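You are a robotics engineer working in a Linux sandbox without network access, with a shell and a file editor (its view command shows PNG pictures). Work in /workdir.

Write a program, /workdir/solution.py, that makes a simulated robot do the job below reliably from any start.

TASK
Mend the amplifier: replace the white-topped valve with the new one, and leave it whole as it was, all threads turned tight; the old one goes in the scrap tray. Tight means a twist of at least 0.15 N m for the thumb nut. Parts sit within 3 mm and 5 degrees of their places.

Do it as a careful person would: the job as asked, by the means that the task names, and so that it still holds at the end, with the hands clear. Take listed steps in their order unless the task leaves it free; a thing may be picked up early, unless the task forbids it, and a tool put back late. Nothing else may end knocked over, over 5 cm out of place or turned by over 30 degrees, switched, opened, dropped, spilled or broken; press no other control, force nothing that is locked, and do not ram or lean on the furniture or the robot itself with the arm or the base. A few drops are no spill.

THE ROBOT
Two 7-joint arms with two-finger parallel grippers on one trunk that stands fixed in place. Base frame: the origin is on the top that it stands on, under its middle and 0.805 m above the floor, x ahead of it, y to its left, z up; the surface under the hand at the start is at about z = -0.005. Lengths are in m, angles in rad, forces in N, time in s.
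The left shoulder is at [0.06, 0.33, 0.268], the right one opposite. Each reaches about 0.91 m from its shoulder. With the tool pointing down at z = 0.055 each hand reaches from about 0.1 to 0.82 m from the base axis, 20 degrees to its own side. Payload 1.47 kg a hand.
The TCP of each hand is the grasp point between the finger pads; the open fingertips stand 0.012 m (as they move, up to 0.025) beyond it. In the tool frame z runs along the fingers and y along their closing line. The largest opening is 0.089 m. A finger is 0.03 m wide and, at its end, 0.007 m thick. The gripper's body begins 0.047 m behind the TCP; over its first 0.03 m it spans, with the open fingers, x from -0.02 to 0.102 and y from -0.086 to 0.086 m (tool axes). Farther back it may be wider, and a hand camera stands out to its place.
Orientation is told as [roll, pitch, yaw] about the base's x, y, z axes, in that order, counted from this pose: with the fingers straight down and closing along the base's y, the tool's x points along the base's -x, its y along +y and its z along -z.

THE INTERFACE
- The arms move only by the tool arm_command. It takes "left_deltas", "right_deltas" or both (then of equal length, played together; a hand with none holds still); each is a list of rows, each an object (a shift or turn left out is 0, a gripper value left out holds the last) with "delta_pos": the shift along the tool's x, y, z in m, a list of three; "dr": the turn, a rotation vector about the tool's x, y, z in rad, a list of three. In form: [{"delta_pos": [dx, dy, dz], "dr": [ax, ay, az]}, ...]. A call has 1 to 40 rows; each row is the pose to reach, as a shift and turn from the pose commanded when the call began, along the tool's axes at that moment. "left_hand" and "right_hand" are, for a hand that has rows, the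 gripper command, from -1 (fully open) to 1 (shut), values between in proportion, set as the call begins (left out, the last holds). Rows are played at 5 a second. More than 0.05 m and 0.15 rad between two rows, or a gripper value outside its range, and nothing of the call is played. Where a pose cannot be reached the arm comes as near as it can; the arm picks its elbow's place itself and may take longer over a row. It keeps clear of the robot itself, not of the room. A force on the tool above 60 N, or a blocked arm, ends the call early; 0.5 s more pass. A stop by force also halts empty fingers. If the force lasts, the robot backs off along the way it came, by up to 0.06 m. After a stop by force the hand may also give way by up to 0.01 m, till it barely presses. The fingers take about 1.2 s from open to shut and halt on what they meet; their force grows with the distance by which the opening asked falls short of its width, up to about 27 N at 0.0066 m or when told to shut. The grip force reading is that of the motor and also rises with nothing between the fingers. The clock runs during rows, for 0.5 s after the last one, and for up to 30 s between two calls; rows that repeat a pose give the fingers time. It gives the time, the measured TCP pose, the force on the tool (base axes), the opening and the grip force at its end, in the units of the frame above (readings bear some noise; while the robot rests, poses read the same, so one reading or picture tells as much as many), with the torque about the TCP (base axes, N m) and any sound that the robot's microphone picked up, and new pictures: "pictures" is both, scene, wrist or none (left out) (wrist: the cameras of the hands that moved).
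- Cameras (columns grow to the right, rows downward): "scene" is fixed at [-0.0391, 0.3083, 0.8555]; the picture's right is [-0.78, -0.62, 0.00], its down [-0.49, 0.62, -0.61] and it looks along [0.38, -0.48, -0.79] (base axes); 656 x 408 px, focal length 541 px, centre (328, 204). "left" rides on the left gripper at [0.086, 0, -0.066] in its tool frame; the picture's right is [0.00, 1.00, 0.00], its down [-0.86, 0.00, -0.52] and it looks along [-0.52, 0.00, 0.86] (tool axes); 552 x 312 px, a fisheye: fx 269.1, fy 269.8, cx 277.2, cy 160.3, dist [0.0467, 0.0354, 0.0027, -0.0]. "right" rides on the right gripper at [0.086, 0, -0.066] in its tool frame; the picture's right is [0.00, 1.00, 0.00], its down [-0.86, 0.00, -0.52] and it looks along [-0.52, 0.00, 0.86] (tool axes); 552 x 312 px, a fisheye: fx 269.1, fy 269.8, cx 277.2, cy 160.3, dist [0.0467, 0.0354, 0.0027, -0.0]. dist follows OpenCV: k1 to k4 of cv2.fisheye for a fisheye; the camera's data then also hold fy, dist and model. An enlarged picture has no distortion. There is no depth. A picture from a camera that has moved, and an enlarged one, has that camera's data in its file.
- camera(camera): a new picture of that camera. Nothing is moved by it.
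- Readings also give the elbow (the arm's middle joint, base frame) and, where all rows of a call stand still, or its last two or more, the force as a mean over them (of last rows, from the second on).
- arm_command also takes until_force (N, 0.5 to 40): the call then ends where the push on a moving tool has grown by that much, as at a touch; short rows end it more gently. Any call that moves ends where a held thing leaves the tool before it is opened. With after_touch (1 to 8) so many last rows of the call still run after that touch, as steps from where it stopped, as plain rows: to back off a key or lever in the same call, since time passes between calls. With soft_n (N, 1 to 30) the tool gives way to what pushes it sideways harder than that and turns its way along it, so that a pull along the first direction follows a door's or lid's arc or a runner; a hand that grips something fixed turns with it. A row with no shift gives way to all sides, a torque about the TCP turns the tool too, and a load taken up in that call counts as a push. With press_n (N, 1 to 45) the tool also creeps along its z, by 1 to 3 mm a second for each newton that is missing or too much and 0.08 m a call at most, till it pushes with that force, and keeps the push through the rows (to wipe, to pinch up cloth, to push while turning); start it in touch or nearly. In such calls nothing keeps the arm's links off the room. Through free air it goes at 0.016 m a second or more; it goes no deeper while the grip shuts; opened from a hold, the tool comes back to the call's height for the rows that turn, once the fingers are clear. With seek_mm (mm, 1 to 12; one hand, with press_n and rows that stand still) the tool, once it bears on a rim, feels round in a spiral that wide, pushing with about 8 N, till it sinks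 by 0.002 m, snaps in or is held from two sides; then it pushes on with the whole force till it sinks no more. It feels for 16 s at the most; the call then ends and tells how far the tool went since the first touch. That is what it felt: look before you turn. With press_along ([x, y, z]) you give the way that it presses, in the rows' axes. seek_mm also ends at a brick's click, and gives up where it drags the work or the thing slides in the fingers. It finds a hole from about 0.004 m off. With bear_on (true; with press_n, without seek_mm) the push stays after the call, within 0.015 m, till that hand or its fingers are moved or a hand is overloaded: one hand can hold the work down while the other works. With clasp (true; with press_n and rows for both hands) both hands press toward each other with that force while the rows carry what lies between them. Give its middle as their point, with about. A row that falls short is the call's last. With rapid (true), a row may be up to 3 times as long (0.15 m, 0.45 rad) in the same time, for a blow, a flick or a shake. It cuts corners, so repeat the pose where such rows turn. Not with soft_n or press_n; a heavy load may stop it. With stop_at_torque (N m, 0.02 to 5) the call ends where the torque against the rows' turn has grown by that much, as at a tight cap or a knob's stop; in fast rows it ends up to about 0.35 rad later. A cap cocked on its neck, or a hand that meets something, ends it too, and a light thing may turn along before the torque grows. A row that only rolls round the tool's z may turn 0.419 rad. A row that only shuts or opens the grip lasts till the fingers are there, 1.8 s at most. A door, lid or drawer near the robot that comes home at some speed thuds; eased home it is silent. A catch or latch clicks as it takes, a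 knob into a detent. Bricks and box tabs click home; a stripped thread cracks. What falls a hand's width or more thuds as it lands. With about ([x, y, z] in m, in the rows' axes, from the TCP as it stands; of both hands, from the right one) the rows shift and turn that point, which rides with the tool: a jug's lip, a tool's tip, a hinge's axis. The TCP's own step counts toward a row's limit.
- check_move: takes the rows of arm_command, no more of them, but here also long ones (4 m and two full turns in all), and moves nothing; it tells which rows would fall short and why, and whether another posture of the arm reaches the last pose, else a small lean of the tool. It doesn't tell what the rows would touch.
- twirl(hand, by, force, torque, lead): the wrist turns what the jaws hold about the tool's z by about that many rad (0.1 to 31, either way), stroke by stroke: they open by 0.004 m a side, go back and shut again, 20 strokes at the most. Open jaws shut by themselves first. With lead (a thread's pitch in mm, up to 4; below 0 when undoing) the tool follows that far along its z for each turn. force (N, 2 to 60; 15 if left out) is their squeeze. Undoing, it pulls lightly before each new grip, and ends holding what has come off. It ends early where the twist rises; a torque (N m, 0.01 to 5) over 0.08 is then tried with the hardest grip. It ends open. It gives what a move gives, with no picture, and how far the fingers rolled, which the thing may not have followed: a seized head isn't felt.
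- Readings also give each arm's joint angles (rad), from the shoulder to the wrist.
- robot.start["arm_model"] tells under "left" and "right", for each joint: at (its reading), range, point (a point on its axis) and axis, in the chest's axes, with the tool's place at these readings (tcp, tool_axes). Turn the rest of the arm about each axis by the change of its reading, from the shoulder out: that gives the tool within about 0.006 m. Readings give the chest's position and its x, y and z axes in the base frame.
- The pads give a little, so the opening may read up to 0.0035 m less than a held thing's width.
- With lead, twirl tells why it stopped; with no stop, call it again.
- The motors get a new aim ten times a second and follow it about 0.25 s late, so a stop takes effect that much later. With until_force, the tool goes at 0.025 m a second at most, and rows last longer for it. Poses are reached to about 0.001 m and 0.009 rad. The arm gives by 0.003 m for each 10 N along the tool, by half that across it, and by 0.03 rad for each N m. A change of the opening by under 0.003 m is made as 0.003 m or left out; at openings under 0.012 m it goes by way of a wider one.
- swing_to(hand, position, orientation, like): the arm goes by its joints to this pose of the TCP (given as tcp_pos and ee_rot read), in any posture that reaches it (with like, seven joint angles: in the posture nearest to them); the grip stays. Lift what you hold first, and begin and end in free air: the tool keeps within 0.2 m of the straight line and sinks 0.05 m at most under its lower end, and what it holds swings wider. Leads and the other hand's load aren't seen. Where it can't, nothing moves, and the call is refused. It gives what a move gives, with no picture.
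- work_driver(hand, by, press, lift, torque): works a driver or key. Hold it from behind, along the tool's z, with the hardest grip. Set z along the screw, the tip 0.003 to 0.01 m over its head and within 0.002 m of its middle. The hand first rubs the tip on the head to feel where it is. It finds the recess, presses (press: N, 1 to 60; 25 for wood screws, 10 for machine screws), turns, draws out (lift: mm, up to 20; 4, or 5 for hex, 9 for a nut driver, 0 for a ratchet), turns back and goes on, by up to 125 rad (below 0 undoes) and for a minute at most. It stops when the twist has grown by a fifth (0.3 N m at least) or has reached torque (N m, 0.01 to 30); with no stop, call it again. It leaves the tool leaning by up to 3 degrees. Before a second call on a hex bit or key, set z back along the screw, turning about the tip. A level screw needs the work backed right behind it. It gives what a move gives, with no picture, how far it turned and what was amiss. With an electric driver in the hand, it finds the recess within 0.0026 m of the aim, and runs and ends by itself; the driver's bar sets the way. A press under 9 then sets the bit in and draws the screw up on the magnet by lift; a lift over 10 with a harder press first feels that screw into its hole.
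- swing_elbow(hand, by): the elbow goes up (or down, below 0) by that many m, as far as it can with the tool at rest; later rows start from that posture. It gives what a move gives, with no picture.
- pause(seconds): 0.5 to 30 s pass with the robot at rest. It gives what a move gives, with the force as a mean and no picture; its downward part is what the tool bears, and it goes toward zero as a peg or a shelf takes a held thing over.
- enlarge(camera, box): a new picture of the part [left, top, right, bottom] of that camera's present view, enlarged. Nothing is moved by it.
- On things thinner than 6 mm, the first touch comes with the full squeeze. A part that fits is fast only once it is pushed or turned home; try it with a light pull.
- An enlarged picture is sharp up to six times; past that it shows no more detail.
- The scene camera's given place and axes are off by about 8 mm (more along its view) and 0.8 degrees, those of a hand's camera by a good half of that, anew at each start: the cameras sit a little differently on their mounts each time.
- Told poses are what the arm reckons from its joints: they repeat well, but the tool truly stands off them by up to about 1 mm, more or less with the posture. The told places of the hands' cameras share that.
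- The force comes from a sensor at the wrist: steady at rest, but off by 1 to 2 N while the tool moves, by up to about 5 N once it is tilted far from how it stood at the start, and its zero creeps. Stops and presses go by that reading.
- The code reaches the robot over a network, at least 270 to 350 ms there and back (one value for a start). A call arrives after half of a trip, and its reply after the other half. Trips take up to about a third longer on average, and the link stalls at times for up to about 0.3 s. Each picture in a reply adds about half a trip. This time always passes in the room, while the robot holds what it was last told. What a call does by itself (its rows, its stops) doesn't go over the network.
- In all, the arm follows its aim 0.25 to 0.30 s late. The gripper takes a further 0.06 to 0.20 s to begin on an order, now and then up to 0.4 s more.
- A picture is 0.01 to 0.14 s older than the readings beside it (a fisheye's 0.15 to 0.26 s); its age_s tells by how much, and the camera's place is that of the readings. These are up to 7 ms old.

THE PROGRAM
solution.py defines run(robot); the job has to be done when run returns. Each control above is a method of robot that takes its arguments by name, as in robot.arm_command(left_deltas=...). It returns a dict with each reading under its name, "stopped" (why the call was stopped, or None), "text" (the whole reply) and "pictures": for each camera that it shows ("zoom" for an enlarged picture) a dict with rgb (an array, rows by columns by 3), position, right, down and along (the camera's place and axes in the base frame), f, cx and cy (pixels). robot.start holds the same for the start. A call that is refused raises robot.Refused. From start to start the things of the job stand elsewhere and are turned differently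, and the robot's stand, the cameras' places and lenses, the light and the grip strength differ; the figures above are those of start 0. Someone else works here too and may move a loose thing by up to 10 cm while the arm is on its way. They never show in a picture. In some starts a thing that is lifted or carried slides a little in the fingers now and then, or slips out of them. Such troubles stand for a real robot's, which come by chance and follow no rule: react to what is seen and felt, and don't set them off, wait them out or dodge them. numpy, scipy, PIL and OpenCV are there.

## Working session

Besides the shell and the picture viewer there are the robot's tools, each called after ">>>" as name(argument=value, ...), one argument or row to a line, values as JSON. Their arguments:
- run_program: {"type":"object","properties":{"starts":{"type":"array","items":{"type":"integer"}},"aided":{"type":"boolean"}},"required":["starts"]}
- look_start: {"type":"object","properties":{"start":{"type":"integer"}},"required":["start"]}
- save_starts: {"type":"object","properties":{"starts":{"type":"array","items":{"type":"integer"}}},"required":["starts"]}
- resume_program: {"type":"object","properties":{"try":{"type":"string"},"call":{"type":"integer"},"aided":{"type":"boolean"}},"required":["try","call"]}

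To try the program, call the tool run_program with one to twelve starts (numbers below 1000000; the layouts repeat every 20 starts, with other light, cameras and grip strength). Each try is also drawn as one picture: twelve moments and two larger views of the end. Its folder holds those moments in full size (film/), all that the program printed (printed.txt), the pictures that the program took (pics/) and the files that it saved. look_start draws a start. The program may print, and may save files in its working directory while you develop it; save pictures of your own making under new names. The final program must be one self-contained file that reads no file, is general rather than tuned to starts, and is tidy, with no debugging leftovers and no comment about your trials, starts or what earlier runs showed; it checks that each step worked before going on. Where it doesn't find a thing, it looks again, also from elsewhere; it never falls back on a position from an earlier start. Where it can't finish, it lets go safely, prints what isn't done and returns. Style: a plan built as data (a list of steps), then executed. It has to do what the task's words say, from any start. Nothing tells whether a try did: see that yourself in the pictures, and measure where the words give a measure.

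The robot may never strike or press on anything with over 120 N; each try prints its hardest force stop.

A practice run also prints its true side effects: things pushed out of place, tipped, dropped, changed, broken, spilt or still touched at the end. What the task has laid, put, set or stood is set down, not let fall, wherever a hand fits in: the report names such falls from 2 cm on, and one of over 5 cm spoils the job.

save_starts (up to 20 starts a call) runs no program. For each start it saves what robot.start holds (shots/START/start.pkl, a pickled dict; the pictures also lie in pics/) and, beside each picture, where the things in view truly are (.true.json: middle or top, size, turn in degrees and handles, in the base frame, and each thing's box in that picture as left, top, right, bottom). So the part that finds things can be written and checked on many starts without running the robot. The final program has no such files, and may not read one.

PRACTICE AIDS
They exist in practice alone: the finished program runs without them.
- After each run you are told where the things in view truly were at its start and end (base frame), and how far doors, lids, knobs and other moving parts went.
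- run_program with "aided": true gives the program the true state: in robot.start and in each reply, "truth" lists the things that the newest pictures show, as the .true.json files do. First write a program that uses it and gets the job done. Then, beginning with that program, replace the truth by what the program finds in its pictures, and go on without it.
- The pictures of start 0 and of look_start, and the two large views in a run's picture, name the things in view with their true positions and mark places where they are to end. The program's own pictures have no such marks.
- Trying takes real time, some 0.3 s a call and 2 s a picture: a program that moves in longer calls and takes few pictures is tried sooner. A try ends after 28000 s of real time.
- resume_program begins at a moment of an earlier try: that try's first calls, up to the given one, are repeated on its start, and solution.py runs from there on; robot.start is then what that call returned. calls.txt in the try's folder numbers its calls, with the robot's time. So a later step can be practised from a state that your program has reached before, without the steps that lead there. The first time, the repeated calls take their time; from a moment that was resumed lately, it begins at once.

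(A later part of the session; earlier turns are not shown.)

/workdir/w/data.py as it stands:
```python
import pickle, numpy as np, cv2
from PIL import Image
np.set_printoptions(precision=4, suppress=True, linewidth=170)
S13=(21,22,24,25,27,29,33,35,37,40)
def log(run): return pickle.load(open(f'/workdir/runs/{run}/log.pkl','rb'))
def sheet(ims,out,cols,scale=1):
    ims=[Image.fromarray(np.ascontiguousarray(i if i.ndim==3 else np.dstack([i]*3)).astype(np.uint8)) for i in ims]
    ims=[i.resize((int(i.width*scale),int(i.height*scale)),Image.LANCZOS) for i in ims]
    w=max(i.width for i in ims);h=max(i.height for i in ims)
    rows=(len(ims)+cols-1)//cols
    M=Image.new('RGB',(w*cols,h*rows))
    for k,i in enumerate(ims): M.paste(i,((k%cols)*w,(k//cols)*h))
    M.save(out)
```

```bash
cd /workdir && sed -n 331,700p w/p5_job.py; cat w/build.py w/dev.py w/ed.py
```

```text
    def put_on(self, name):
        part, arm = self.parts[name], self.arm
        self.survey()
        seat = self.amp @ part.seat
        if part.lost and self.is_home(part):
            return
        self.pick_up(part)
        clear = self.amp @ shift(z=CLEAR + part.height)
        self.travel(clear @ inv(self.held))
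        self.see_held()
        arm.move(clear @ inv(self.held))
        entry = self.amp @ shift(z=STUD_TOP + (part.height if part.shape is BAR else 0.002))
        require(not arm.feel(shift(z=0.004) @ entry @ inv(self.held), 4, 0.005), f'the {name} caught')
        self.offer(entry, [(0, y, 0) for y in (-STUD_Y, STUD_Y)], 0.006)
        self.set_down(seat)
        self.survey()
        require(self.is_home(part), f'the {name} is not home')

    def is_home(self, part):
        seat = self.amp @ part.seat
        pose = self.eye.see(part.shape, seat, 0.006, 0.03, 0.003)
        part.lost = pose is None or norm(origin(pose) - origin(seat)) > 0.002
        if not part.lost:
            part.lying = None
        return not part.lost

    # ---- thumb nuts

    def sight_nut_on_stud(self, nut, wrist):
        seat = self.amp @ nut.seat
        self.travel(self.arm.with_wrist(shift(z=0.053) @ seat @ FLIP, wrist), 0.05)
        return self.sight_nut(shift(z=0.004) @ seat, 0.006, 0.006)

    def grip_nut(self, nut, wrist):
        """Takes hold of a nut that is on its stud; tells how high it stands over its seat."""
        self.survey()
        top = self.sight_nut_on_stud(nut, wrist)
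        top = self.arm.with_wrist(top @ FLIP, wrist) @ inv(ACROSS)
        self.seize(nut, top, top @ shift(z=nut.grip) @ ACROSS)
        return top[2, 3] - self.amp[2, 3] - NUT_TOP

    def nut_is_free(self):
        """Pulls lightly at the nut in the fingers."""
        arm, home = self.arm, self.arm.aim
        height = arm.tool[2, 3]
        arm.play([shift(z=0.0025) @ home] * 2)
        note('pull', (arm.tool[2, 3] - height) * 1000, arm.force)  #D
        if arm.tool[2, 3] - height > 0.0015 and not arm.lower(-0.018, 5, step=0.003):
            return True
        arm.move(home)
        return False

    def undo_nut(self, name):
        nut, arm = self.parts[name], self.arm
        if nut.lying is None:
            self.grip_nut(nut, -STROKE)
            for _ in range(12):
                arm.roll(2 * STROKE, LEAD, 0)
                if self.nut_is_free():
                    self.carry(nut)
                    break
                arm.roll(-2 * STROKE, 0, nut.width + 0.01)
            require(self.load, f'the {name} does not come off')
        elif nut.lost:
            self.pick_up(nut)
        if self.load:
            self.park()

    def start_nut(self, name):
        """Sets a nut on the tip of its stud."""
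        nut, arm = self.parts[name], self.arm
        self.survey()
        self.pick_up(nut)
        entry = self.amp @ level(nut.seat, STUD_TOP + nut.height)
        self.travel(shift(z=0.03) @ entry @ inv(self.held))
        stud = self.sight_stud(nut, 0.008)
        require(stud is not None, 'a stud is not to be seen')
        self.see_held()
        self.offer(stud @ shift(z=nut.height), [(0, 0, -nut.height)], 0.005)
        self.set_down(shift(z=-0.005) @ entry)
        nut.lost = self.eye.see(NUT, nut.lying, 0.004, depth=0.003) is None
        require(not nut.lost, f'the {name} did not stay on its stud')
        nut.lying = None

    def tighten_nut(self, name):
        nut, arm = self.parts[name], self.arm
        left = self.grip_nut(nut, STROKE)
        while True:
            arm.play([arm.aim] * 4 + [shift(z=-0.001) @ arm.aim], 0)
            if arm.roll(-2 * STROKE, -LEAD, step=0.41 if left > 0.002 else 0.15, stop_at_torque=0.1):
                break
            left -= LEAD
            require(left > -0.002, f'the {name} does not take the thread')
            arm.roll(2 * STROKE, 0.001, nut.width + 0.01)
        if arm.polar(arm.aim)[3] < -0.9:
            arm.roll(np.pi, 0, nut.width + 0.01)
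            arm.grip(0)
        twists = [0, 0]
        while min(twists[-2:]) < TIGHT and len(twists) < 28:
            arm.roll(-0.06, 0)
            twists.append(arm.torque[2])
        note('twists', np.array(twists))  #D
        require(min(twists[-2:]) >= TIGHT, f'the {name} does not come tight')
        arm.grip(nut.width + PLAY)
        top = self.sight_nut_on_stud(nut, arm.polar(arm.aim)[3])
        require(top[2, 3] - self.amp[2, 3] < NUT_TOP + 0.002, f'the {name} is tight short of its seat')

    # ---- valves

    def socket(self):
        """The frame of a valve that is home in the socket, its z towards the front."""
        place = self.amp @ shift(0, self.socket_y, SOCKET_TOP - FOOT)
        return place @ turn(z=0.25 - QUARTER) @ turn(x=QUARTER)

    def find_old_valve(self):
        self.survey()
        view = self.eye.look(self.amp @ shift(z=0.1), 0.02, 0.06)
        whiteness = [view.colour(self.amp @ shift(0, y, 0.1), 0.006).min() for y in SOCKETS_Y]
        note('white', np.array(whiteness))  #D
        require(max(whiteness) > 1.5 * np.median(whiteness), 'no valve has a white top')
        self.socket_y = SOCKETS_Y[int(np.argmax(whiteness))]

    def hold_amplifier(self):
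        """Presses on the chassis in front of the right stud, the right hand leaning out of the way."""
        tip = self.amp @ shift(-0.026, -0.108, CHASSIS_TOP)
        touch = tip @ turn(x=0.35) @ turn(z=QUARTER) @ FLIP @ shift(-0.013, 0, -FINGERTIP)
        self.helper.travel(touch @ shift(z=-0.12), self.amp[2, 3] + LOOKOUT, width=0)
        self.helper.aim = self.helper.tool
        require(not self.helper.feel(shift(z=0.006) @ touch, 6, 0.005), 'the right hand met something')
        require(self.helper.lower(0.012, 3, step=0.0005), 'the chassis was not felt')
        self.helper.press(18, bear_on=True)

    def pull(self, valve):
        self.survey()
        grasp = valve_grasp(self.socket())
        self.travel(shift(z=0.055) @ grasp, valve.width + 0.01)
        self.hold_amplifier()
        self.seize(valve, self.socket(), grasp, valve.width + 0.01)
        require(not self.arm.lower(-0.025, 40, step=0.0015), 'the old valve is stuck')
        self.carry(valve)
        self.arm.lift(0.11)
        self.park_helper()

    def lay_in_tray(self, tray):
        """Lays the valve that is held in the tray, pins first, with the hand towards the robot."""
        posts = [(shift(), (-0.03, 0, 0, 0, 1, 0.07)),
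                 (shift(*self.helper.shoulder[:2]), (0, 0, 0, 0, 1, 0.11))]
        opening = self.load.width + PLAY
        for _ in range(3):
            self.search(tray)
            options = []
            for droop in np.radians([2, 12, 22, 32, 42]):
                for bearing in np.radians(np.arange(120, 281, 10)):
                    rise = TRAY_FLOOR - TRAY_RIM + VALVE_RADIUS + 0.036 * np.sin(droop)
                    valve = (shift(*origin(tray.lying)) @ turn(z=bearing - QUARTER) @ shift(z=rise)
                             @ turn(x=droop))
                    tool = valve @ inv(self.held)
                    strain = max(0, np.arccos(-tool[2, 2]) - 0.9)
                    if min(self.room(tool, opening, self.load), clearance(tool, opening, posts)) > 0.002:
                        options.append((-droop - 2 * strain - 0.1 * abs(bearing - 3.4), tool, valve))
            tool, valve = self.choose(options)
            self.travel(shift(z=0.06) @ tool)
            if self.confirm(tray):
                return self.set_down(valve)
        raise Setback('the scrap tray does not stay where it is seen')

    def is_scrapped(self, valve, tray):
        self.search(valve)
        return tray.lying is not None and apart(valve.lying, tray.lying) < 0.045

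    def scrap_old_valve(self):
        valve, tray = self.parts['old valve'], self.parts['scrap tray']
        if valve.lying is None:
            self.pull(valve)
        elif self.is_scrapped(valve, tray):
            return
        else:
            self.pick_up(valve)
        self.lay_in_tray(tray)
        require(self.is_scrapped(valve, tray), 'the old valve is not in the tray')

    def lay_new_valve_ready(self):
        """Moves the new valve to the free end of the mat, where the hand has room to lean."""
        self.pick_up(self.parts['new valve'])
        self.park()

    def plug_new_valve(self):
        valve, arm = self.parts['new valve'], self.arm
        if valve.lost:
            self.lay_new_valve_ready()
        self.survey()
        socket = self.socket()
        over = shift(z=PIN_LENGTH + 0.004) @ socket
        self.take(valve, valve_grasp(valve.lying), valve.width + PLAY)
        self.travel(shift(z=0.012) @ over @ inv(self.held))
        self.see_held()
        arm.settle(over @ inv(self.held), apply(self.held, [(0, FOOT - PIN_LENGTH, 0)]))
        require(arm.lower(0.008, 3, step=0.0005), 'the socket was not felt')
        touch_z = arm.tool[2, 3]
        arm.press(12, seek_mm=4)
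        note('seek', (touch_z - arm.tool[2, 3]) * 1000, arm.text[-300:])  #D
        require(touch_z - arm.tool[2, 3] > 0.001, 'the pins do not find the socket')
        for force in (22, 32, 44):
            arm.press(force)
            pose = self.eye.see(VALVE, socket, 0.009, 0.03)
            if pose is not None and pose[2, 3] < socket[2, 3] + 0.0015:
                arm.grip(valve.width + 0.01)
                self.load = valve.lying = None
                return arm.lift(0.06, step=0.01)
        raise Setback('the new valve does not go home')


PLAN = [
    ('move the right hand aside', Job.park_helper),
    ('find the amplifier and calibrate the camera', Job.calibrate),
    ('undo the left nut', Job.undo_nut, 'left nut'),
    ('undo the right nut', Job.undo_nut, 'right nut'),
    ('take the cage off', Job.take_off, 'cage'),
    ('take the bar off', Job.take_off, 'bar'),
    ('find the white-topped valve', Job.find_old_valve),
    ('put the old valve in the scrap tray', Job.scrap_old_valve),
    ('lay the new valve ready', Job.lay_new_valve_ready),
    ('plug the new valve in', Job.plug_new_valve),
    ('put the bar on', Job.put_on, 'bar'),
    ('put the cage on', Job.put_on, 'cage'),
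    ('set the right nut on', Job.start_nut, 'right nut'),
    ('tighten the right nut', Job.tighten_nut, 'right nut'),
    ('set the left nut on', Job.start_nut, 'left nut'),
    ('tighten the left nut', Job.tighten_nut, 'left nut'),
    ('take the hands clear', Job.withdraw),
]
ATTEMPTS = 5


def attempt(robot, aim, *actions):
    """Runs actions in turn; tells whether all of them went as meant."""
    try:
        for action in actions:
            action()
    except (Setback, robot.Refused) as trouble:
        print(f'Setback while trying to {aim}: {trouble}')
        note('SETBACK', aim, trouble)  #D
        return False
    return True


def run(robot):
    job = Job(robot)
    for number, (aim, step, *things) in enumerate(PLAN):
        if not checkpoint(job, number, aim): continue  #D
        action = partial(step, job, *things)
        tries = [[action]] + [[job.recover, action]] * (ATTEMPTS - 1)
        if not any(attempt(robot, aim, *actions) for actions in tries):
            attempt(robot, 'let go', job.recover, job.withdraw)
            print('Not done:', '; '.join(entry[0] for entry in PLAN[number:]))
            return
    print('The amplifier is mended and the old valve is in the scrap tray.')
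import sys,glob,pickle,base64,re,os
os.chdir('/workdir/w')
def source(): return ''.join(open(f).read() for f in sorted(glob.glob('p[0-9]_*.py')))
def dev(resume=None,stop=None,outdir='',budget=3600):
    return source()+f'\nRESUME = {resume!r}\nSTOP = {stop!r}\nOUTDIR = {outdir!r}\nBUDGET = {budget}\n'+open('dev.py').read()
def state(run,at,to=None):
    s=pickle.load(open(f'../runs/{run}/states.pkl','rb'))[at]; print('resume',run,'call',s['call'])
    return (to or at,base64.b64encode(pickle.dumps(s)).decode())
if __name__=='__main__':
    a=dict(x.split('=',1) for x in sys.argv[1:])
    if 'final' in a: src=''.join(l for l in source().splitlines(True) if not l.rstrip().endswith('#D'))
    else: src=dev(state(a['run'],a['at'],a.get('to')) if 'run' in a else None,a.get('stop'))
    if 'final' in a: src=re.sub(r'\n{3,}(?=    )','\n\n',src); src=re.sub(r'\n{4,}','\n\n\n',src)
    compile(src,'solution.py','exec'); open('../solution.py','w').write(src); print(len(src.splitlines()),'lines')

# ======== development harness
import pickle, time, traceback, base64
np.set_printoptions(precision=4, suppress=True, linewidth=200)
_N = [0]; _LOG = []; _OUT = open(OUTDIR + 'notes.txt', 'w'); _CLOCK = [0]
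def note(*a):
    print(f'[{_N[0]} {_CLOCK[0]}]', *[round(float(x), 4) if isinstance(x, (float, np.floating)) else x for x in a], file=_OUT, flush=True)
def track(arm, goal, manner):
    known = ('clock', 'left_', 'right_', 'chest', 'left joints allow', 'right joints allow', 'stops so far')
    extra = [l[:230] for l in arm.text.split('\n') if not l.startswith(known)]
    note('   .', arm.side[0], origin(arm.tool), 'e', ((origin(arm.tool) - origin(goal)) * 1000).round(1), (rotvec(arm.tool @ inv(goal)) * 1000).round(), 'w', arm.width, 'F', arm.force, 'T', arm.torque,
         'q', np.round(_LOG[-1][2].get(arm.side + '_joint angles'), 1), {k: v for k, v in manner.items() if 'hand' not in k} or '', extra or '')
_OV = [0]
def overlay(sights, pose):
    for view, outline in sights:
        im = np.clip(255 * (view.rgb / 255) ** 0.7, 0, 255).astype(np.uint8)[..., ::-1].copy()
        for u in view.project(apply(pose, outline[:, :3])):
            if np.abs(u).max() < 2000: cv2.circle(im, tuple(np.round(u).astype(int).tolist()), 1, (0, 255, 0), -1)
        _OV[0] += 1
        cv2.putText(im, f'{_N[0]}', (5, 25), 0, 0.8, (0, 255, 255), 2)
        cv2.imwrite(OUTDIR + f'ov_{_N[0]:04d}_{_OV[0]:03d}.jpg', im)
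def _state(job):
    d = {k: v for k, v in vars(job).items() if k not in ('robot', 'arm', 'helper', 'eye', 'parts', 'load')}
    return dict(job=d, parts={n: p.lying for n, p in job.parts.items()}, eye=(job.eye.error, job.eye.sag), aims=(job.arm.aim, job.helper.aim), call=_N[0], start=_START[0])
_STATES = {}; _START = [None]; _GO = [RESUME is None]
def checkpoint(job, number, aim):
    if not _GO[0]:
        if aim != RESUME[0]: return False
        _GO[0] = True; s = pickle.loads(base64.b64decode(RESUME[1]))
        vars(job).update(s['job']); job.eye.error, job.eye.sag = s['eye']; job.arm.aim, job.helper.aim = s['aims']
        for n, p in s['parts'].items(): job.parts[n].lying = p
    _STATES[aim] = pickle.loads(pickle.dumps(_state(job))); pickle.dump(_STATES, open(OUTDIR + 'states.pkl', 'wb'))
    note('=====', aim)
    if aim == STOP: raise SystemExit
    return True
class _Rec:
    def __init__(s, robot):
        s._r = robot; s._t = time.time() + BUDGET; s.start = dict(robot.start); s.Refused = robot.Refused
        if RESUME:
            old = pickle.loads(base64.b64decode(RESUME[1])); _N[0] = old['call']; _START[0] = old['start']
            s.start['arm_model'] = old['start']['arm_model']; s.start.setdefault('chest position', old['start']['chest position'])
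            s.start['pictures'] = {'left': dict(old['start']['lens'], rgb=np.zeros((312, 552, 3)))}
            if 'left_tcp_pos' not in s.start: s.start.update({k: v for k, v in s.pause(seconds=0.5).items() if k != 'pictures'})
        else:
            _START[0] = {'arm_model': s.start['arm_model'], 'chest position': s.start['chest position'], 'lens': {k: v for k, v in s.start['pictures']['left'].items() if k != 'rgb'}}
        _LOG.append(('start', {}, s._slim(s.start)))
    def _slim(s, r):
        r = dict(r); r['pictures'] = {c: {k: v for k, v in p.items() if k != 'rgb'} for c, p in (r.get('pictures') or {}).items()}; r['n'] = _N[0]; return r
    def __getattr__(s, name):
        def call(**kw):
            if _N[0] > 2500 or time.time() > s._t: raise SystemError('budget')
            r = getattr(s._r, name)(**kw); _N[0] += 1; _CLOCK[0] = r.get('clock', _CLOCK[0])
            _LOG.append((name, {k: v for k, v in kw.items() if 'deltas' not in k}, s._slim(r)))
            return r
        return call
_run = run
def run(robot):
    t = time.time()
    try: _run(_Rec(robot))
    except SystemExit: pass
    except Exception: print(traceback.format_exc()[-900:]); note(traceback.format_exc())
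    pickle.dump(_LOG, open(OUTDIR + 'log.pkl', 'wb')); print('calls', _N[0], 'clock', _CLOCK[0], 'wall', round(time.time() - t), 'cpu', round(time.process_time()))
def sub(f,a,b):
    s=open(f).read(); assert s.count(a)==1,(f,a,s.count(a)); open(f,'w').write(s.replace(a,b))
def between(f,a,b,new):
    s=open(f).read(); i=s.index(a); j=s.index(b,i); open(f,'w').write(s[:i]+new+s[j:])
P1,P2,P3,P4,P5=['/workdir/w/'+x for x in ('p1_base.py','p2_parts.py','p3_vision.py','p4_arm.py','p5_job.py')]
```

```bash
cd /workdir && python3 w/build.py && ls runs && nproc && cat w/off.py
```

```text
1236 lines
002_start1
003_start1
004_start0
005_start0
006_start0
007_start0
008_start0
009_start0
010_start0
011_start0
012_start0
013_start21
013_start22
013_start24
013_start25
013_start27
013_start29
013_start33
013_start35
013_start37
013_start40
014_start100
014_start108
014_start115
014_start119
015_start120
015_start123
015_start127
016_start121
016_start123
016_start126
016_start127
2
"""offline access to a run: M = module, views by call number"""
import sys,os,pickle,types,numpy as np,cv2
sys.path.insert(0,'/workdir/w')
from data import sheet
import build
from PIL import Image
os.makedirs('/tmp/o',exist_ok=True); os.system('rm -f /tmp/o/*')
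M=types.ModuleType('M'); sys.modules['M']=M; exec(compile(build.dev(outdir='/tmp/o/'),'dev','exec'),M.__dict__)
globals().update({k:v for k,v in vars(M).items() if not k.startswith('__')})
class Run:
    def __init__(s,name):
        s.name=name; s.dir=f'/workdir/runs/{name}/'; s.log=pickle.load(open(s.dir+'log.pkl','rb')); s.states=pickle.load(open(s.dir+'states.pkl','rb'))
        s.by={r['n']:(n,k,r) for n,k,r in s.log}; s.n0=s.log[0][2]['n']
        last=list(s.states.values())[-1]; s.eye=Eye.__new__(Eye); s.eye.error,s.eye.sag=last['eye']; s.amp=last['job']['amp']
        s.zooms=[r['n'] for n,k,r in s.log if n=='enlarge']
        s.files=dict(zip(s.zooms,sorted([f for f in os.listdir(s.dir+'pics') if f.endswith('zoom.png')],key=lambda f:int(f.split('_')[0]))[-len(s.zooms):]))
    def view(s,n):
        M._N[0]=n
        return View(s.eye,dict(s.by[n][2]['pictures']['zoom'],rgb=np.array(Image.open(s.dir+'pics/'+s.files[n]).convert('RGB'))))
    def step(s,aim):
        ks=list(s.states); a=s.states[aim]['call']; i=ks.index(aim); b=s.states[ks[i+1]]['call'] if i+1<len(ks) else 1e9
        return [n for n in s.zooms if a<n<=b]
    def truth(s,n,name): return [t for t in s.by[n][2].get('truth') or [] if name in t['name']]
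def bright(im): return np.clip(255*(np.asarray(im,float)/255)**0.65,0,255).astype(np.uint8)
def grid(view,plane,half,cell,every):
    im,cov=view.flatten(plane,(np.array(half)/cell).astype(int),cell); im=bright(im*cov[...,None]); h,w=im.shape[:2]; k=every/cell; o=im.copy()
    for i in range(-int(w/2/k),int(w/2/k)+1): cv2.line(o,(int(w//2+i*k),0),(int(w//2+i*k),h),(0,255,0) if i%5 else (255,255,0),1)
    for i in range(-int(h/2/k),int(h/2/k)+1): cv2.line(o,(0,int(h//2+i*k)),(w,int(h//2+i*k)),(0,255,0) if i%5 else (255,255,0),1)
    return (0.75*im+0.25*o).astype(np.uint8)
def ovs(d='/tmp/o/',sel=None):
    return [cv2.imread(d+f)[...,::-1] for f in sorted(os.listdir(d)) if f.startswith('ov_') and (sel is None or sel(int(f[3:7])))]
```

>>> run_program(
  starts=[120,121,126,127,132,134],
  aided=true,
)

```text
start 120: the program ran to its end; ended at 878 s after 350 calls; force stops 0; side effects: none; picture: runs/017_start120/film.png
truly, at the start (base frame, m): valve cage middle [0.309, 0.062, 0.092], turned -90.0 degrees; preamp valve middle [0.309, 0.106, 0.076], turned -90.0 degrees; new valve middle [0.182, 0.006, 0.014], turned -73.0 degrees; thumb nut middle [0.309, 0.144, 0.145], turned 70.0 degrees; thumb nut middle [0.308, -0.02, 0.144], turned -90.0 degrees; white-topped valve middle [0.309, 0.062, 0.083], turned -90.0 degrees; scrap tray top [0.266, -0.227, 0.008], turned 77.0 degrees; fret file middle [0.563, 0.024, 0.482], turned -83.0 degrees; guitar slide middle [0.576, 0.421, 0.505], turned -91.0 degrees; rosewood fingerboard blank middle [0.642, -0.008, 0.481], turned -86.0 degrees; amplifier leaflet middle [0.543, -0.048, 0.138], turned -94.0 degrees; scrap tray middle [0.266, -0.227, 0.016], turned 77.0 degrees; amplifier middle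 [0.339, 0.062, 0.076], turned -90.0 degrees; bench tuner switch middle [0.518, 0.335, 0.039], turned to -0.0 degrees (shut 0.0, open 50.0); amplifier board middle [0.293, 0.052, 0.009], turned -90.0 degrees; open wax tin middle [0.4, -0.379, 0.005], turned 90.0 degrees
truly, at the end (base frame, m): keeper bar middle [0.315, 0.243, 0.099], turned 0.0 degrees; valve cage middle [0.314, 0.243, 0.049], turned 0.0 degrees; preamp valve middle [0.309, 0.107, 0.076], turned -90.0 degrees; mains valve middle [0.309, 0.019, 0.08], turned -90.0 degrees; new valve middle [0.32, 0.36, 0.014], turned 0.0 degrees; thumb nut middle [0.401, 0.347, 0.01], turned 156.0 degrees; thumb nut middle [0.401, 0.302, 0.01], turned -99.0 degrees; white-topped valve middle [0.268, -0.228, 0.018], turned 70.0 degrees; scrap tray top [0.266, -0.226, 0.008], turned 77.0 degrees; fret file middle [0.563, 0.024, 0.482], turned -83.0 degrees; guitar slide middle [0.576, 0.421, 0.505], turned -91.0 degrees; amplifier middle [0.339, 0.063, 0.076], turned -90.0 degrees; bench tuner switch middle [0.518, 0.335, 0.039], turned to -0.0 degrees (shut 0.0, open 50.0); amplifier board middle [0.294, 0.053, 0.009], turned -90.0 degrees; felt polishing block middle [0.24, -0.378, 0.013], turned -90.0 degrees; rosewood fingerboard blank middle [0.642, -0.008, 0.481], turned -86.0 degrees
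truly, parts that move: bench tuner switch turns from 0 (shut) to 50 (open) degrees: -0 at the start, -0 to -0 on the way, -0 at the end; battery tester test button slides from 0 (shut) to 4 (open) mm: -0 at the start, -0 to -0 on the way, -0 at the end; height gauge switch turns from 0 (shut) to 50 (open) degrees: -0 at the start, -0 to -0 on the way, -0 at the end; height gauge slider slides from 0 (shut) to 58 (open) mm: 0 at the start, 0 to 0 on the way, 0 at the end
Setback while trying to plug the new valve in: something stood in the way
Setback while trying to plug the new valve in: something stood in the way
Setback while trying to plug the new valve in: something stood in the way
Setback while trying to plug the new valve in: something stood in the way
Setback while trying to plug the new valve in: something stood in the way
Not done: plug the new valve in; put the bar on; put the cage on; set the right nut on; tighten the right nut; set the left nut on; tighten the left nut; take the hands clear
calls 350 clock 878.1 wall 968 cpu 11

start 121: the program ran to its end; ended at 647 s after 265 calls; force stops 0; side effects: none; picture: runs/017_start121/film.png
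truly, at the start (base frame, m): valve cage middle [0.335, 0.024, 0.093], turned -96.0 degrees; mains valve middle [0.33, -0.02, 0.081], turned -96.0 degrees; new valve middle [0.298, -0.14, 0.015], turned 52.0 degrees; thumb nut middle [0.344, 0.105, 0.145], turned -96.0 degrees; thumb nut middle [0.326, -0.058, 0.145], turned -96.0 degrees; white-topped valve middle [0.335, 0.024, 0.084], turned -96.0 degrees; scrap tray top [0.316, -0.281, 0.008], turned -96.0 degrees; guitar slide middle [0.613, 0.114, 0.505], turned -97.0 degrees; fret file middle [0.585, -0.023, 0.483], turned -109.0 degrees; guitar slide middle [0.619, 0.171, 0.505], turned -94.0 degrees; guitar slide middle [0.624, 0.234, 0.505], turned -94.0 degrees; guitar slide middle [0.673, 0.107, 0.505], turned -98.0 degrees; guitar slide middle [0.632, 0.292, 0.505], turned -98.0 degrees; guitar slide middle [0.678, 0.165, 0.505], turned -96.0 degrees; bushing drift middle [0.624, -0.317, 0.548], turned 83.0 degrees; rosewood fingerboard blank middle [0.66, -0.083, 0.481], turned -96.0 degrees
truly, at the end (base frame, m): keeper bar middle [0.356, 0.203, 0.099], turned -6.0 degrees; valve cage middle [0.356, 0.203, 0.05], turned -7.0 degrees; preamp valve middle [0.34, 0.068, 0.077], turned -96.0 degrees; mains valve middle [0.331, -0.02, 0.081], turned -96.0 degrees; new valve middle [0.299, -0.14, 0.015], turned 52.0 degrees; thumb nut middle [0.397, 0.325, 0.011], turned -126.0 degrees; thumb nut middle [0.452, 0.253, 0.011], turned -108.0 degrees; white-topped valve middle [0.32, -0.282, 0.019], turned 59.0 degrees; scrap tray top [0.316, -0.281, 0.008], turned -96.0 degrees; guitar slide middle [0.624, 0.234, 0.505], turned -94.0 degrees; guitar slide middle [0.619, 0.171, 0.505], turned -94.0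 degrees; guitar slide middle [0.632, 0.292, 0.505], turned -98.0 degrees; guitar slide middle [0.613, 0.114, 0.505], turned -97.0 degrees; guitar slide middle [0.638, 0.352, 0.505], turned -97.0 degrees; amplifier middle [0.365, 0.021, 0.077], turned -96.0 degrees; fret file middle [0.585, -0.023, 0.483], turned -109.0 degrees
truly, parts that move: bench tuner switch turns from 0 (shut) to 50 (open) degrees: -0 at the start, -0 to -0 on the way, -0 at the end; cloths drawer slides from 0 (shut) to 336 (open) mm: 0 at the start, 0 to 0 on the way, 0 at the end; battery tester test button slides from 0 (shut) to 4 (open) mm: -0 at the start, -0 to -0 on the way, -0 at the end; height gauge switch turns from 0 (shut) to 50 (open) degrees: -0 at the start, -0 to -0 on the way, -0 at the end
Setback while trying to lay the new valve ready: the fingers met something
Setback while trying to lay the new valve ready: the fingers met something
Setback while trying to lay the new valve ready: the fingers met something
Setback while trying to lay the new valve ready: the fingers met something
Setback while trying to lay the new valve ready: the fingers met something
Not done: lay the new valve ready; plug the new valve in; put the bar on; put the cage on; set the right nut on; tighten the right nut; set the left nut on; tighten the left nut; take the hands clear
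calls 265 clock 646.9 wall 723 cpu 9

start 126: the program ran to its end; ended at 1088 s after 482 calls; force stops 0; side effects: none; picture: runs/017_start126/film.png
truly, at the start (base frame, m): valve cage middle [0.315, 0.054, 0.092], turned -87.0 degrees; new valve middle [0.264, -0.206, 0.014], turned 72.0 degrees; thumb nut middle [0.31, 0.136, 0.146], turned -147.0 degrees; thumb nut middle [0.319, -0.028, 0.145], turned -109.0 degrees; scrap tray top [0.368, -0.199, 0.008], turned -47.0 degrees; scrap tray middle [0.368, -0.199, 0.016], turned -47.0 degrees; amplifier middle [0.345, 0.056, 0.076], turned -87.0 degrees; felt polishing block middle [0.273, -0.389, 0.013], turned -87.0 degrees; amplifier leaflet middle [0.607, -0.062, 0.138], turned -87.0 degrees; open wax tin middle [0.433, -0.38, 0.005], turned -87.0 degrees; amplifier board middle [0.3, 0.043, 0.009], turned -87.0 degrees; bench tuner switch middle [0.507, 0.34, 0.039], turned to -0.0 degrees (shut 0.0, open 50.0)
truly, at the end (base frame, m): valve cage middle [0.315, 0.054, 0.092], turned -87.0 degrees; new valve middle [0.314, 0.054, 0.083], turned -146.0 degrees; thumb nut middle [0.31, 0.136, 0.144], turned 132.0 degrees; thumb nut middle [0.319, -0.027, 0.144], turned -24.0 degrees; white-topped valve middle [0.372, -0.199, 0.018], turned 89.0 degrees; scrap tray top [0.369, -0.199, 0.008], turned -47.0 degrees; amplifier middle [0.345, 0.056, 0.076], turned -87.0 degrees; bench tuner switch middle [0.507, 0.34, 0.039], turned to -0.0 degrees (shut 0.0, open 50.0); amplifier board middle [0.3, 0.044, 0.009], turned -87.0 degrees; felt polishing block middle [0.273, -0.389, 0.013], turned -87.0 degrees
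truly, parts that move: bench tuner switch turns from 0 (shut) to 50 (open) degrees: -0 at the start, -0 to -0 on the way, -0 at the end; battery tester test button slides from 0 (shut) to 4 (open) mm: -0 at the start, -0 to -0 on the way, -0 at the end; height gauge switch turns from 0 (shut) to 50 (open) degrees: -0 at the start, -0 to -0 on the way, -0 at the end; height gauge slider slides from 0 (shut) to 58 (open) mm: 0 at the start, 0 to 0 on the way, 0 at the end
Setback while trying to put the bar on: the fingers met something
The amplifier is mended and the old valve is in the scrap tray.
calls 482 clock 1087.8 wall 1274 cpu 33

start 127: the program ran to its end; ended at 1180 s after 513 calls; force stops 0; side effects: none; picture: runs/017_start127/film.png
truly, at the start (base frame, m): valve cage middle [0.323, 0.1, 0.093], turned -85.0 degrees; new valve middle [0.379, -0.086, 0.015], turned 50.0 degrees; thumb nut middle [0.316, 0.182, 0.146], turned 163.0 degrees; thumb nut middle [0.33, 0.018, 0.147], turned -146.0 degrees; scrap tray top [0.214, -0.071, 0.009], turned 164.0 degrees; amplifier middle [0.353, 0.103, 0.077], turned -85.0 degrees; guitar slide middle [0.637, 0.249, 0.506], turned -86.0 degrees; amplifier board middle [0.309, 0.089, 0.01], turned -85.0 degrees; amplifier leaflet middle [0.585, 0.009, 0.139], turned -92.0 degrees; bench tuner switch middle [0.505, 0.392, 0.04], turned to -0.0 degrees (shut 0.0, open 50.0); scrap tray middle [0.214, -0.071, 0.017], turned 164.0 degrees
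truly, at the end (base frame, m): valve cage middle [0.323, 0.1, 0.093], turned -85.0 degrees; new valve middle [0.323, 0.1, 0.084], turned -175.0 degrees; thumb nut middle [0.316, 0.182, 0.145], turned -138.0 degrees; thumb nut middle [0.33, 0.018, 0.145], turned 134.0 degrees; white-topped valve middle [0.218, -0.068, 0.019], turned 110.0 degrees; scrap tray top [0.215, -0.071, 0.009], turned 164.0 degrees; amplifier middle [0.353, 0.103, 0.077], turned -85.0 degrees; amplifier board middle [0.309, 0.089, 0.01], turned -85.0 degrees; bench tuner switch middle [0.505, 0.392, 0.04], turned to -0.0 degrees (shut 0.0, open 50.0); felt polishing block middle [0.296, -0.344, 0.014], turned -85.0 degrees
truly, parts that move: bench tuner switch turns from 0 (shut) to 50 (open) degrees: -0 at the start, -0 to -0 on the way, -0 at the end; battery tester test button slides from 0 (shut) to 4 (open) mm: -0 at the start, -0 to -0 on the way, -0 at the end; cloths drawer slides from 0 (shut) to 336 (open) mm: 26.6 at the start, 26.6 to 26.6 on the way, 26.6 at the end; height gauge switch turns from 0 (shut) to 50 (open) degrees: -0 at the start, -0 to -0 on the way, -0 at the end; height gauge slider slides from 0 (shut) to 58 (open) mm: 0 at the start, 0 to 0 on the way, 0 at the end; strings drawer slides from 0 (shut) to 336 (open) mm: 0 at the start, 0 to 0 on the way, 0 at the end
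Setback while trying to put the bar on: the fingers met something
The amplifier is mended and the old valve is in the scrap tray.
calls 513 clock 1180.2 wall 1460 cpu 31

start 132: the program ran to its end; ended at 1225 s after 534 calls; force stops 1, the hardest at 60 N; side effects: none; picture: runs/017_start132/film.png
truly, at the start (base frame, m): valve cage middle [0.333, 0.122, 0.094], turned -96.0 degrees; preamp valve middle [0.338, 0.165, 0.078], turned -96.0 degrees; mains valve middle [0.328, 0.078, 0.083], turned -96.0 degrees; new valve middle [0.249, 0.052, 0.016], turned -47.0 degrees; thumb nut middle [0.342, 0.203, 0.146], turned -96.0 degrees; thumb nut middle [0.324, 0.04, 0.146], turned -96.0 degrees; white-topped valve middle [0.333, 0.122, 0.085], turned -96.0 degrees; scrap tray top [0.315, -0.183, 0.01], turned -96.0 degrees; fret file middle [0.558, 0.006, 0.485], turned -99.0 degrees; punch stand middle [0.631, -0.288, 0.503], turned 84.0 degrees; amplifier leaflet middle [0.58, -0.014, 0.14], turned -91.0 degrees; amplifier middle [0.363, 0.118, 0.078], turned -96.0 degrees; scrap tray middle [0.315, -0.183, 0.018], turned -96.0 degrees; amplifier board middle [0.317, 0.113, 0.011], turned -96.0 degrees
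truly, at the end (base frame, m): valve cage middle [0.335, 0.121, 0.094], turned -96.0 degrees; new valve middle [0.334, 0.121, 0.085], turned -157.0 degrees; thumb nut middle [0.342, 0.202, 0.146], turned -154.0 degrees; thumb nut middle [0.325, 0.039, 0.146], turned -155.0 degrees; white-topped valve middle [0.32, -0.185, 0.02], turned 80.0 degrees; scrap tray top [0.315, -0.184, 0.01], turned -96.0 degrees; amplifier middle [0.363, 0.118, 0.078], turned -96.0 degrees; fret file middle [0.558, 0.006, 0.485], turned -99.0 degrees; amplifier board middle [0.318, 0.113, 0.011], turned -96.0 degrees; bench tuner switch middle [0.569, 0.372, 0.042], turned to -0.0 degrees (shut 0.0, open 50.0)
truly, parts that move: bench tuner switch turns from 0 (shut) to 50 (open) degrees: -0 at the start, -0 to -0 on the way, -0 at the end; battery tester test button slides from 0 (shut) to 4 (open) mm: -0 at the start, -0 to -0 on the way, -0 at the end; height gauge switch turns from 0 (shut) to 50 (open) degrees: -0 at the start, -0 to -0 on the way, -0 at the end; height gauge slider slides from 0 (shut) to 58 (open) mm: 0 at the start, 0 to 0 on the way, 0 at the end
Setback while trying to put the bar on: the fingers met something
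The amplifier is mended and the old valve is in the scrap tray.
calls 534 clock 1224.9 wall 1450 cpu 28

start 134: the program ran to its end; ended at 901 s after 350 calls; force stops 1, the hardest at 87 N; side effects: none; picture: runs/017_start134/film.png
truly, at the start (base frame, m): 
truly, at the end (base frame, m): 
truly, parts that move: bench tuner switch turns from 0 (shut) to 50 (open) degrees: -0 at the start, -0 to -0 on the way, -0 at the end; battery tester test button slides from 0 (shut) to 4 (open) mm: -0 at the start, -0 to -0 on the way, -0 at the end; cloths drawer slides from 0 (shut) to 336 (open) mm: 0 at the start, 0 to 0 on the way, 0 at the end; height gauge switch turns from 0 (shut) to 50 (open) degrees: -0 at the start, -0 to -0 on the way, -0 at the end; height gauge slider slides from 0 (shut) to 58 (open) mm: 0 at the start, 0 to 0 on the way, 0 at the end; strings drawer slides from 0 (shut) to 336 (open) mm: 0 at the start, 0 to 0 on the way, 0 at the end
Setback while trying to plug the new valve in: something stood in the way
Setback while trying to plug the new valve in: something stood in the way
Setback while trying to plug the new valve in: something stood in the way
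Setback while trying to plug the new valve in: something stood in the way
Setback while trying to plug the new valve in: something stood in the way
Not done: plug the new valve in; put the bar on; put the cage on; set the right nut on; tighten the right nut; set the left nut on; tighten the left nut; take the hands clear
calls 350 clock 901.1 wall 1013 cpu 13
```

```bash
cd /workdir/runs && for s in 120 134; do echo == $s; grep -n -m1 -B8 SETBACK 017_start$s/notes.txt | cut -c1-330; done; echo == 121; grep -m2 -B9 SETBACK 017_start121/notes.txt | cut -c1-330; echo == 126;  grep -m1 -B8 -A16 SETBACK 017_start126/notes.txt | cut -c1-300
```

```text
== 120
278-[242 578.4]    . l [0.321  0.4046 0.0656] e [-0.2 -0.2  0.8] [0. 1. 1.] w 0.0548 F [0.  0.4 1.1] T [ 0.11 -0.02  0.  ] q [ 0.   0.5 -0.8  2.4  0.9  1.6 -3.1]  
279-[243 579.9]    . l [0.321  0.4045 0.0652] e [-0.2 -0.3  0.4] [ 0.  1. -1.] w 0.0349 F [-0.1  0.2  1.2] T [ 0.14 -0.03  0.  ] q [ 0.   0.5 -0.8  2.4  0.9  1.6 -3.1]  
280-[244 582.3]    . l [0.3209 0.4043 0.0347] e [-0.3 -0.5 -0.1] [-2.  1. -1.] w 0.0349 F [-0.3  0.6  1.1] T [ 0.1  -0.04  0.03] q [-0.2  0.5 -0.6  2.3  0.8  1.5 -3.1] {'until_force': 5} 
281-[245 585.1]    . l [0.321  0.4045 0.0283] e [-0.2 -0.3  4.5] [ 0.  1. -0.] w 0.0349 F [0.1 0.6 1.5] T [ 0.09 -0.04  0.01] q [-0.3  0.5 -0.5  2.3  0.8  1.5 -3.1] {'until_force': 3} ["stopped in row 9 (left hand): the force on the tool changed by as much as was asked; the commanded pose now lies on the row's line, as far along
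282-[246 586.7]    . l [0.321  0.4046 0.0286] e [0.  0.1 0.3] [-2.  0. -0.] w 0.0204 F [-0.4  0.3  2.3] T [ 0.11 -0.03  0.01] q [-0.3  0.5 -0.5  2.3  0.8  1.5 -3.1]  
283-[247 588.7]    . l [0.3207 0.4047 0.0532] e [-0.3  0.2 -0.1] [-0.  0.  0.] w 0.0204 F [0.1 0.1 0.8] T [ 0.12 -0.01 -0.02] q [-0.3  0.4 -0.5  2.4  0.8  1.5 -3. ]  
284-[248 595.4]    . l [0.2952 0.0593 0.1788] e [-0.5 -0.1  0.1] [-1. -3. -2.] w 0.0204 F [-0.1  0.1  0.2] T [-0.02  0.01 -0.01] q [ 0.  -0.8  1.1  2.7  0.3  0.7 -2.1]  
285-[249 598.7]    . l [0.2959 0.0594 0.1268] e [ 0.2 -0.   3.1] [-1. -3. -1.] w 0.0204 F [-0.3 -0.1  0.5] T [ 0.03 -0.05  0.02] q [-0.1 -0.7  1.2  2.7  0.3  0.6 -2. ] {'until_force': 6} ["stopped in row 11 (left hand): the force on the tool changed by as much as was asked; the commanded pose now lies on the row's line, as far a
286:[249 598.7] SETBACK plug the new valve in something stood in the way
== 134
280-[242 600.2]    . l [0.3212 0.3962 0.0595] e [0.1 0.3 0. ] [-4.  2.  4.] w 0.0547 F [-0.1  2.  -1. ] T [-0.27 -0.02  0.  ] q [-0.   0.5 -0.8  2.4  0.9  1.6 -3. ]  
281-[243 601.8]    . l [0.3211 0.3962 0.0595] e [-0.   0.3  0. ] [-4.  2.  4.] w 0.0348 F [-0.2  1.9 -1. ] T [-0.27 -0.04  0.02] q [-0.   0.5 -0.8  2.4  0.9  1.6 -3. ]  
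282-[244 604.3]    . l [0.3208 0.3963 0.0291] e [-0.3  0.4 -0.4] [-4.  2.  4.] w 0.0348 F [-0.1  1.7 -0.4] T [-0.18 -0.01  0.  ] q [-0.2  0.5 -0.6  2.4  0.9  1.5 -3.1] {'until_force': 5} 
283-[245 606.4]    . l [0.3211 0.3966 0.0265] e [-0.   0.7  8. ] [-4.  2.  4.] w 0.0348 F [0.  1.3 0.4] T [-0.22 -0.01  0.01] q [-0.3  0.5 -0.5  2.4  0.9  1.5 -3.1] {'until_force': 3} ["stopped in row 6 (left hand): the force on the tool changed by as much as was asked; the commanded pose now lies on the row's line, as far along
284-[246 608.1]    . l [0.3209 0.3968 0.0268] e [-0.2  0.2  0.3] [ 0. -0. -0.] w 0.0204 F [-0.9  2.1  0.6] T [-0.24  0.01 -0.02] q [-0.3  0.5 -0.5  2.4  0.9  1.5 -3.1]  
285-[247 610.4]    . l [0.3207 0.3961 0.0513] e [-0.4 -0.5 -0.2] [-0.  0.  0.] w 0.0204 F [ 0.1  1.3 -1.2] T [-0.24 -0.01 -0.02] q [-0.3  0.4 -0.6  2.4  0.8  1.5 -3. ]  
286-[248 616.9]    . l [0.3081 0.0502 0.1757] e [ 0.5 -0.3 -0.5] [ 2.  5. -4.] w 0.0204 F [ 1.1  0.3 -0.3] T [-0.04  0.14  0.01] q [-0.  -0.7  1.1  2.6  0.2  0.8 -2. ]  
287-[249 620.3]    . l [0.3075 0.0497 0.1236] e [-0.1 -0.8  2.4] [ 1.  6. -4.] w 0.0204 F [0.4 0.2 0.7] T [0.   0.15 0.03] q [-0.2 -0.6  1.3  2.7  0.2  0.6 -1.9] {'until_force': 6} ["stopped in row 11 (left hand): the force on the tool changed by as much as was asked; the commanded pose now lies on the row's line, as far along a
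288:[249 620.3] SETBACK plug the new valve in something stood in the way
== 121
[209 519.1] colours [132.0696  48.7053  47.2759] [24.0631 21.684  20.6783]
[210 519.1] check every row is in reach
[210 519.1] chose 0.0017 [ 0.5285 -1.0974  0.0272  0.4279 -0.     -0.    ]
[211 526.1]    . l [ 0.2998 -0.1406  0.148 ] e [-1.2 -0.3 -0.7] [1. 2. 3.] w 0.0543 F [-0.4 -0.4  0.1] T [ 0.06 -0.06  0.01] q [ 0.6  0.3  0.6  1.9 -0.2  1.   0.6]  
[212 530.2]    . l [ 0.3004 -0.1405  0.0722] e [-0.6 -0.2  0. ] [1. 2. 3.] w 0.0543 F [-0.4 -0.4  0.3] T [ 0.06 -0.07  0.  ] q [ 0.6  0.5  0.5  2.  -0.3  0.8  0.6] {'until_force': 6} 
[214 531.5] see (0.0105, 0.036) 0.9502 [ 1.14 -0.06  0.9 ] [0. 0. 0.] [ 0.3003 -0.1412  0.0143]
[215 533.6]    . l [ 0.2991 -0.1411  0.0627] e [-1.2  0.1 -0.4] [1. 2. 3.] w 0.0543 F [ 0.  -0.5  0.2] T [0.08 0.   0.01] q [ 0.6  0.5  0.5  2.  -0.3  0.8  0.7]  
[216 535.1]    . l [ 0.2992 -0.1411  0.0628] e [-1.1  0.1 -0.3] [1. 2. 3.] w 0.0343 F [ 0.  -0.6 -0.1] T [0.08 0.   0.01] q [ 0.6  0.5  0.5  2.  -0.3  0.8  0.7]  
[217 537.1]    . l [ 0.3    -0.1409  0.0491] e [-0.3  0.3 16. ] [-0.  3.  3.] w 0.0343 F [-0.4  0.4  1.1] T [ 0.02 -0.07  0.01] q [ 0.6  0.5  0.5  2.  -0.3  0.7  0.7] {'until_force': 5} ["stopped in row 6 (left hand): the force on the tool changed by as much as was asked; the commanded pose now lies on the row's line, as far alo
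[217 537.1] SETBACK lay the new valve ready the fingers met something
--
[220 547.0]    . l [ 0.2986 -0.1408  0.204 ] e [-1.4  0.1  0.3] [ 0. -3. -0.] w 0.0444 F [0.1 0.  0.3] T [0.01 0.02 0.  ] q [ 0.6  0.2  0.6  1.8 -0.2  1.1  0.5] {'until_force': 25} 
[221 547.0] check every row is in reach
[221 547.0] chose 0.0019 [ 0.5289 -1.0994  0.0281  0.43   -0.     -0.    ]
[222 549.8]    . l [ 0.299  -0.1417  0.1485] e [-1.3 -0.5 -0.2] [ 0. -6. -2.] w 0.0557 F [-0.4 -0.4  0. ] T [ 0.06 -0.06  0.  ] q [ 0.6  0.3  0.6  1.9 -0.2  0.9  0.6]  
[223 553.9]    . l [ 0.2996 -0.1417  0.0736] e [-0.7 -0.5  0.5] [ 0. -6. -2.] w 0.0557 F [ 0.  -0.5 -0.1] T [ 0.07 -0.01  0.01] q [ 0.6  0.4  0.5  2.  -0.3  0.8  0.6] {'until_force': 6} 
[225 555.3] see (0.0105, 0.036) 0.9 [ 0.21 -0.07  0.01] [ 0. -0. -0.] [ 0.3001 -0.1413  0.0143]
[226 557.3]    . l [ 0.299  -0.1412  0.0629] e [-1.1  0.1 -0.2] [ 0. -6. -2.] w 0.0557 F [-0.4 -0.2  0.2] T [ 0.04 -0.07  0.  ] q [ 0.6  0.5  0.5  2.  -0.3  0.8  0.7]  
[227 558.8]    . l [ 0.299  -0.1412  0.063 ] e [-1.1  0.1 -0.1] [ 0. -6. -2.] w 0.0343 F [-0.2 -0.2  0.1] T [ 0.03 -0.04  0.  ] q [ 0.6  0.5  0.5  2.  -0.3  0.8  0.7]  
[228 560.9]    . l [ 0.299  -0.1416  0.0493] e [-1.1 -0.3 16.2] [-2. -5. -2.] w 0.0343 F [-0.1  0.   0.7] T [ 0.04 -0.02 -0.01] q [ 0.7  0.5  0.5  2.  -0.3  0.7  0.7] {'until_force': 5} ["stopped in row 6 (left hand): the force on the tool changed by as much as was asked; the commanded pose now lies on the row's line, as far alo
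[228 560.9] SETBACK lay the new valve ready the fingers met something
== 126
[243 581.6] amp [0.3147 0.0546 0.1486] 0.0526 0.0036 span 0.1651
[244 581.6] check every row is in reach
[244 581.6] chose 0.0086 [ 0.2679 -0.3671  0.1206  0.4201  0.      0.    ]
[245 587.8]    . l [0.3113 0.2357 0.1564] e [ 1.3  1.8 -9.2] [-12.   1.  -6.] w 0.0559 F [0.9 0.3 0.3] T [-0.03  0.12  0.  ] q [-0.2 -0.7  0.5  2.8  0.4  1.   0. ]  
[246 587.8] see (0.011, 0.09) 1.0 [ 0.2  -0.06  0.84] [-0.  0.  5.] [0.31   0.2341 0.1034]
[247 590.6]    . l [0.311  0.2354 0.1474] e [ 1.   1.3 -9. ] [-10.   2.  -5.] w 0.0559 F [0.4 0.4 0.3] T [-0.04  0.05  0.  ] q [-0.2 -0.7  0.6  2.8  0.4  1.   0.1]  
[248 592.1]    . l [0.311  0.2355 0.1472] e [ 1.   1.4 -9.2] [-10.   2.  -3.] w 0.0359 F [0.3 0.2 0.2] T [-0.01  0.04  0.  ] q [-0.2 -0.7  0.6  2.8  0.4  1.   0.1]  
[249 594.8]    . l [0.3112 0.2353 0.1194] e [ 1.2  1.2 -7. ] [-10.   2.  -3.] w 0.0359 F [0.2 0.3 1.1] T [ 0.    0.03 -0.01] q [-0.2 -0.6  0.6  2.9  0.5  0.9  0.1] {'until_force': 5} ["stopped in row 8 (left hand): the force on the tool changed by as much as was asked; the commanded pose now lies on
[249 594.8] SETBACK put the bar on the fingers met something
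[251 597.6]    . l [0.3112 0.2353 0.1193] e [ 0.   0.  -0.1] [ 0. -0. -0.] w 0.046 F [0.3 0.3 0.4] T [-0.04  0.03 -0.01] q [-0.2 -0.6  0.6  2.9  0.5  0.9  0.1]  
[252 601.9]    . l [0.3117 0.2357 0.2025] e [ 0.5  0.4 -0.4] [-0. -0. -0.] w 0.046 F [ 0.9  0.1 -0.1] T [-0.01  0.12 -0.01] q [-0.2 -0.8  0.5  2.7  0.4  1.2  0.1] {'until_force': 25} 
[253 606.6]    . l [0.314  0.054  0.2039] e [-0.7 -0.   0.3] [ 2.  3. -0.] w 0.0889 F [-0.2  0.1  0.3] T [ 0.   -0.04 -0.01] q [ 0.2 -0.3  0.6  2.4  0.2  1.  -0.9]  
[254 606.6] see (0.005, 0.005) 0.8868 [-0.07  1.09 -0.  ] [0. 0. 0.] [0.3103 0.137  0.1486]
[255 606.6] see (0.005, 0.005) 0.9363 [0.06 0.06 0.  ] [-0.  0.  0.] [ 0.3191 -0.0278  0.1486]
[255 606.6] amp [0.3147 0.0546 0.1486] 0.0533 0.0036 span 0.165
[256 606.6] check every row is in reach
[256 606.6] chose 0.0095 [ 0.2679 -0.3663  0.1214  0.4238  0.     -0.    ]
[257 612.7]    . l [0.31   0.2341 0.1662] e [-0.   0.  -0.2] [-3. -0. -5.] w 0.0559 F [0.7 0.2 0.4] T [-0.03  0.09 -0.01] q [-0.2 -0.8  0.5  2.8  0.4  1.1  0.1]  
[258 612.7] see (0.011, 0.09) 1.0 [-0.13 -0.07  0.08] [-0. -0.  0.] [0.3101 0.2339 0.1035]
[259 615.2]    . l [0.3104 0.2341 0.1565] e [ 0.3  0.2 -0. ] [-3. -2. -5.] w 0.0559 F [0.3 0.2 0.5] T [-0.01  0.03 -0.01] q [-0.2 -0.7  0.5  2.8  0.4  1.   0.1]  
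[260 616.7]    . l [0.3103 0.2341 0.1564] e [ 0.2  0.2 -0.1] [-3. -2. -5.] w 0.0359 F [0.3 0.1 0.4] T [ 0.    0.04 -0.01] q [-0.2 -0.7  0.5  2.8  0.4  1.   0.1]  
[261 619.2]    . l [0.3101 0.2344 0.1264] e [ 0.   0.5 -0.1] [-3. -2. -5.] w 0.0359 F [0.6 0.3 0.2] T [-0.04  0.08 -0.01] q [-0.2 -0.7  0.6  2.9  0.4  0.9  0.1] {'until_force': 5} 
[262 621.1]    . l [0.3105 0.2337 0.1213] e [ 0.4 -0.2 -0.2] [-3. -0. -5.] w 0.0359 F [0.2 0.1 0.4] T [-0.02  0.03 -0.01] q [-0.2 -0.7  0.6  2.9  0.5  0.9  0.1] {'until_force': 3} 
[263 622.4]    . l [0.3105 0.2337 0.1214] e [ 0.4 -0.2 -0.1] [-3. -2. -5.] w 0.0359 F [0.2 0.1 0.4] T [-0.01  0.02 -0.01] q [-0.2 -0.7  0.6  2.9  0.4  0.9  0.1]  
[264 623.7]    . l [0.3105 0.2337 0.1214] e [ 0.6 -0.4 -0.1] [-5. -3. -9.] w 0.0359 F [0.2 0.2 0.3] T [-0.02  0.02 -0.02] q [-0.2 -0.7  0.6  2.9  0.4  0.9  0.1]  
```

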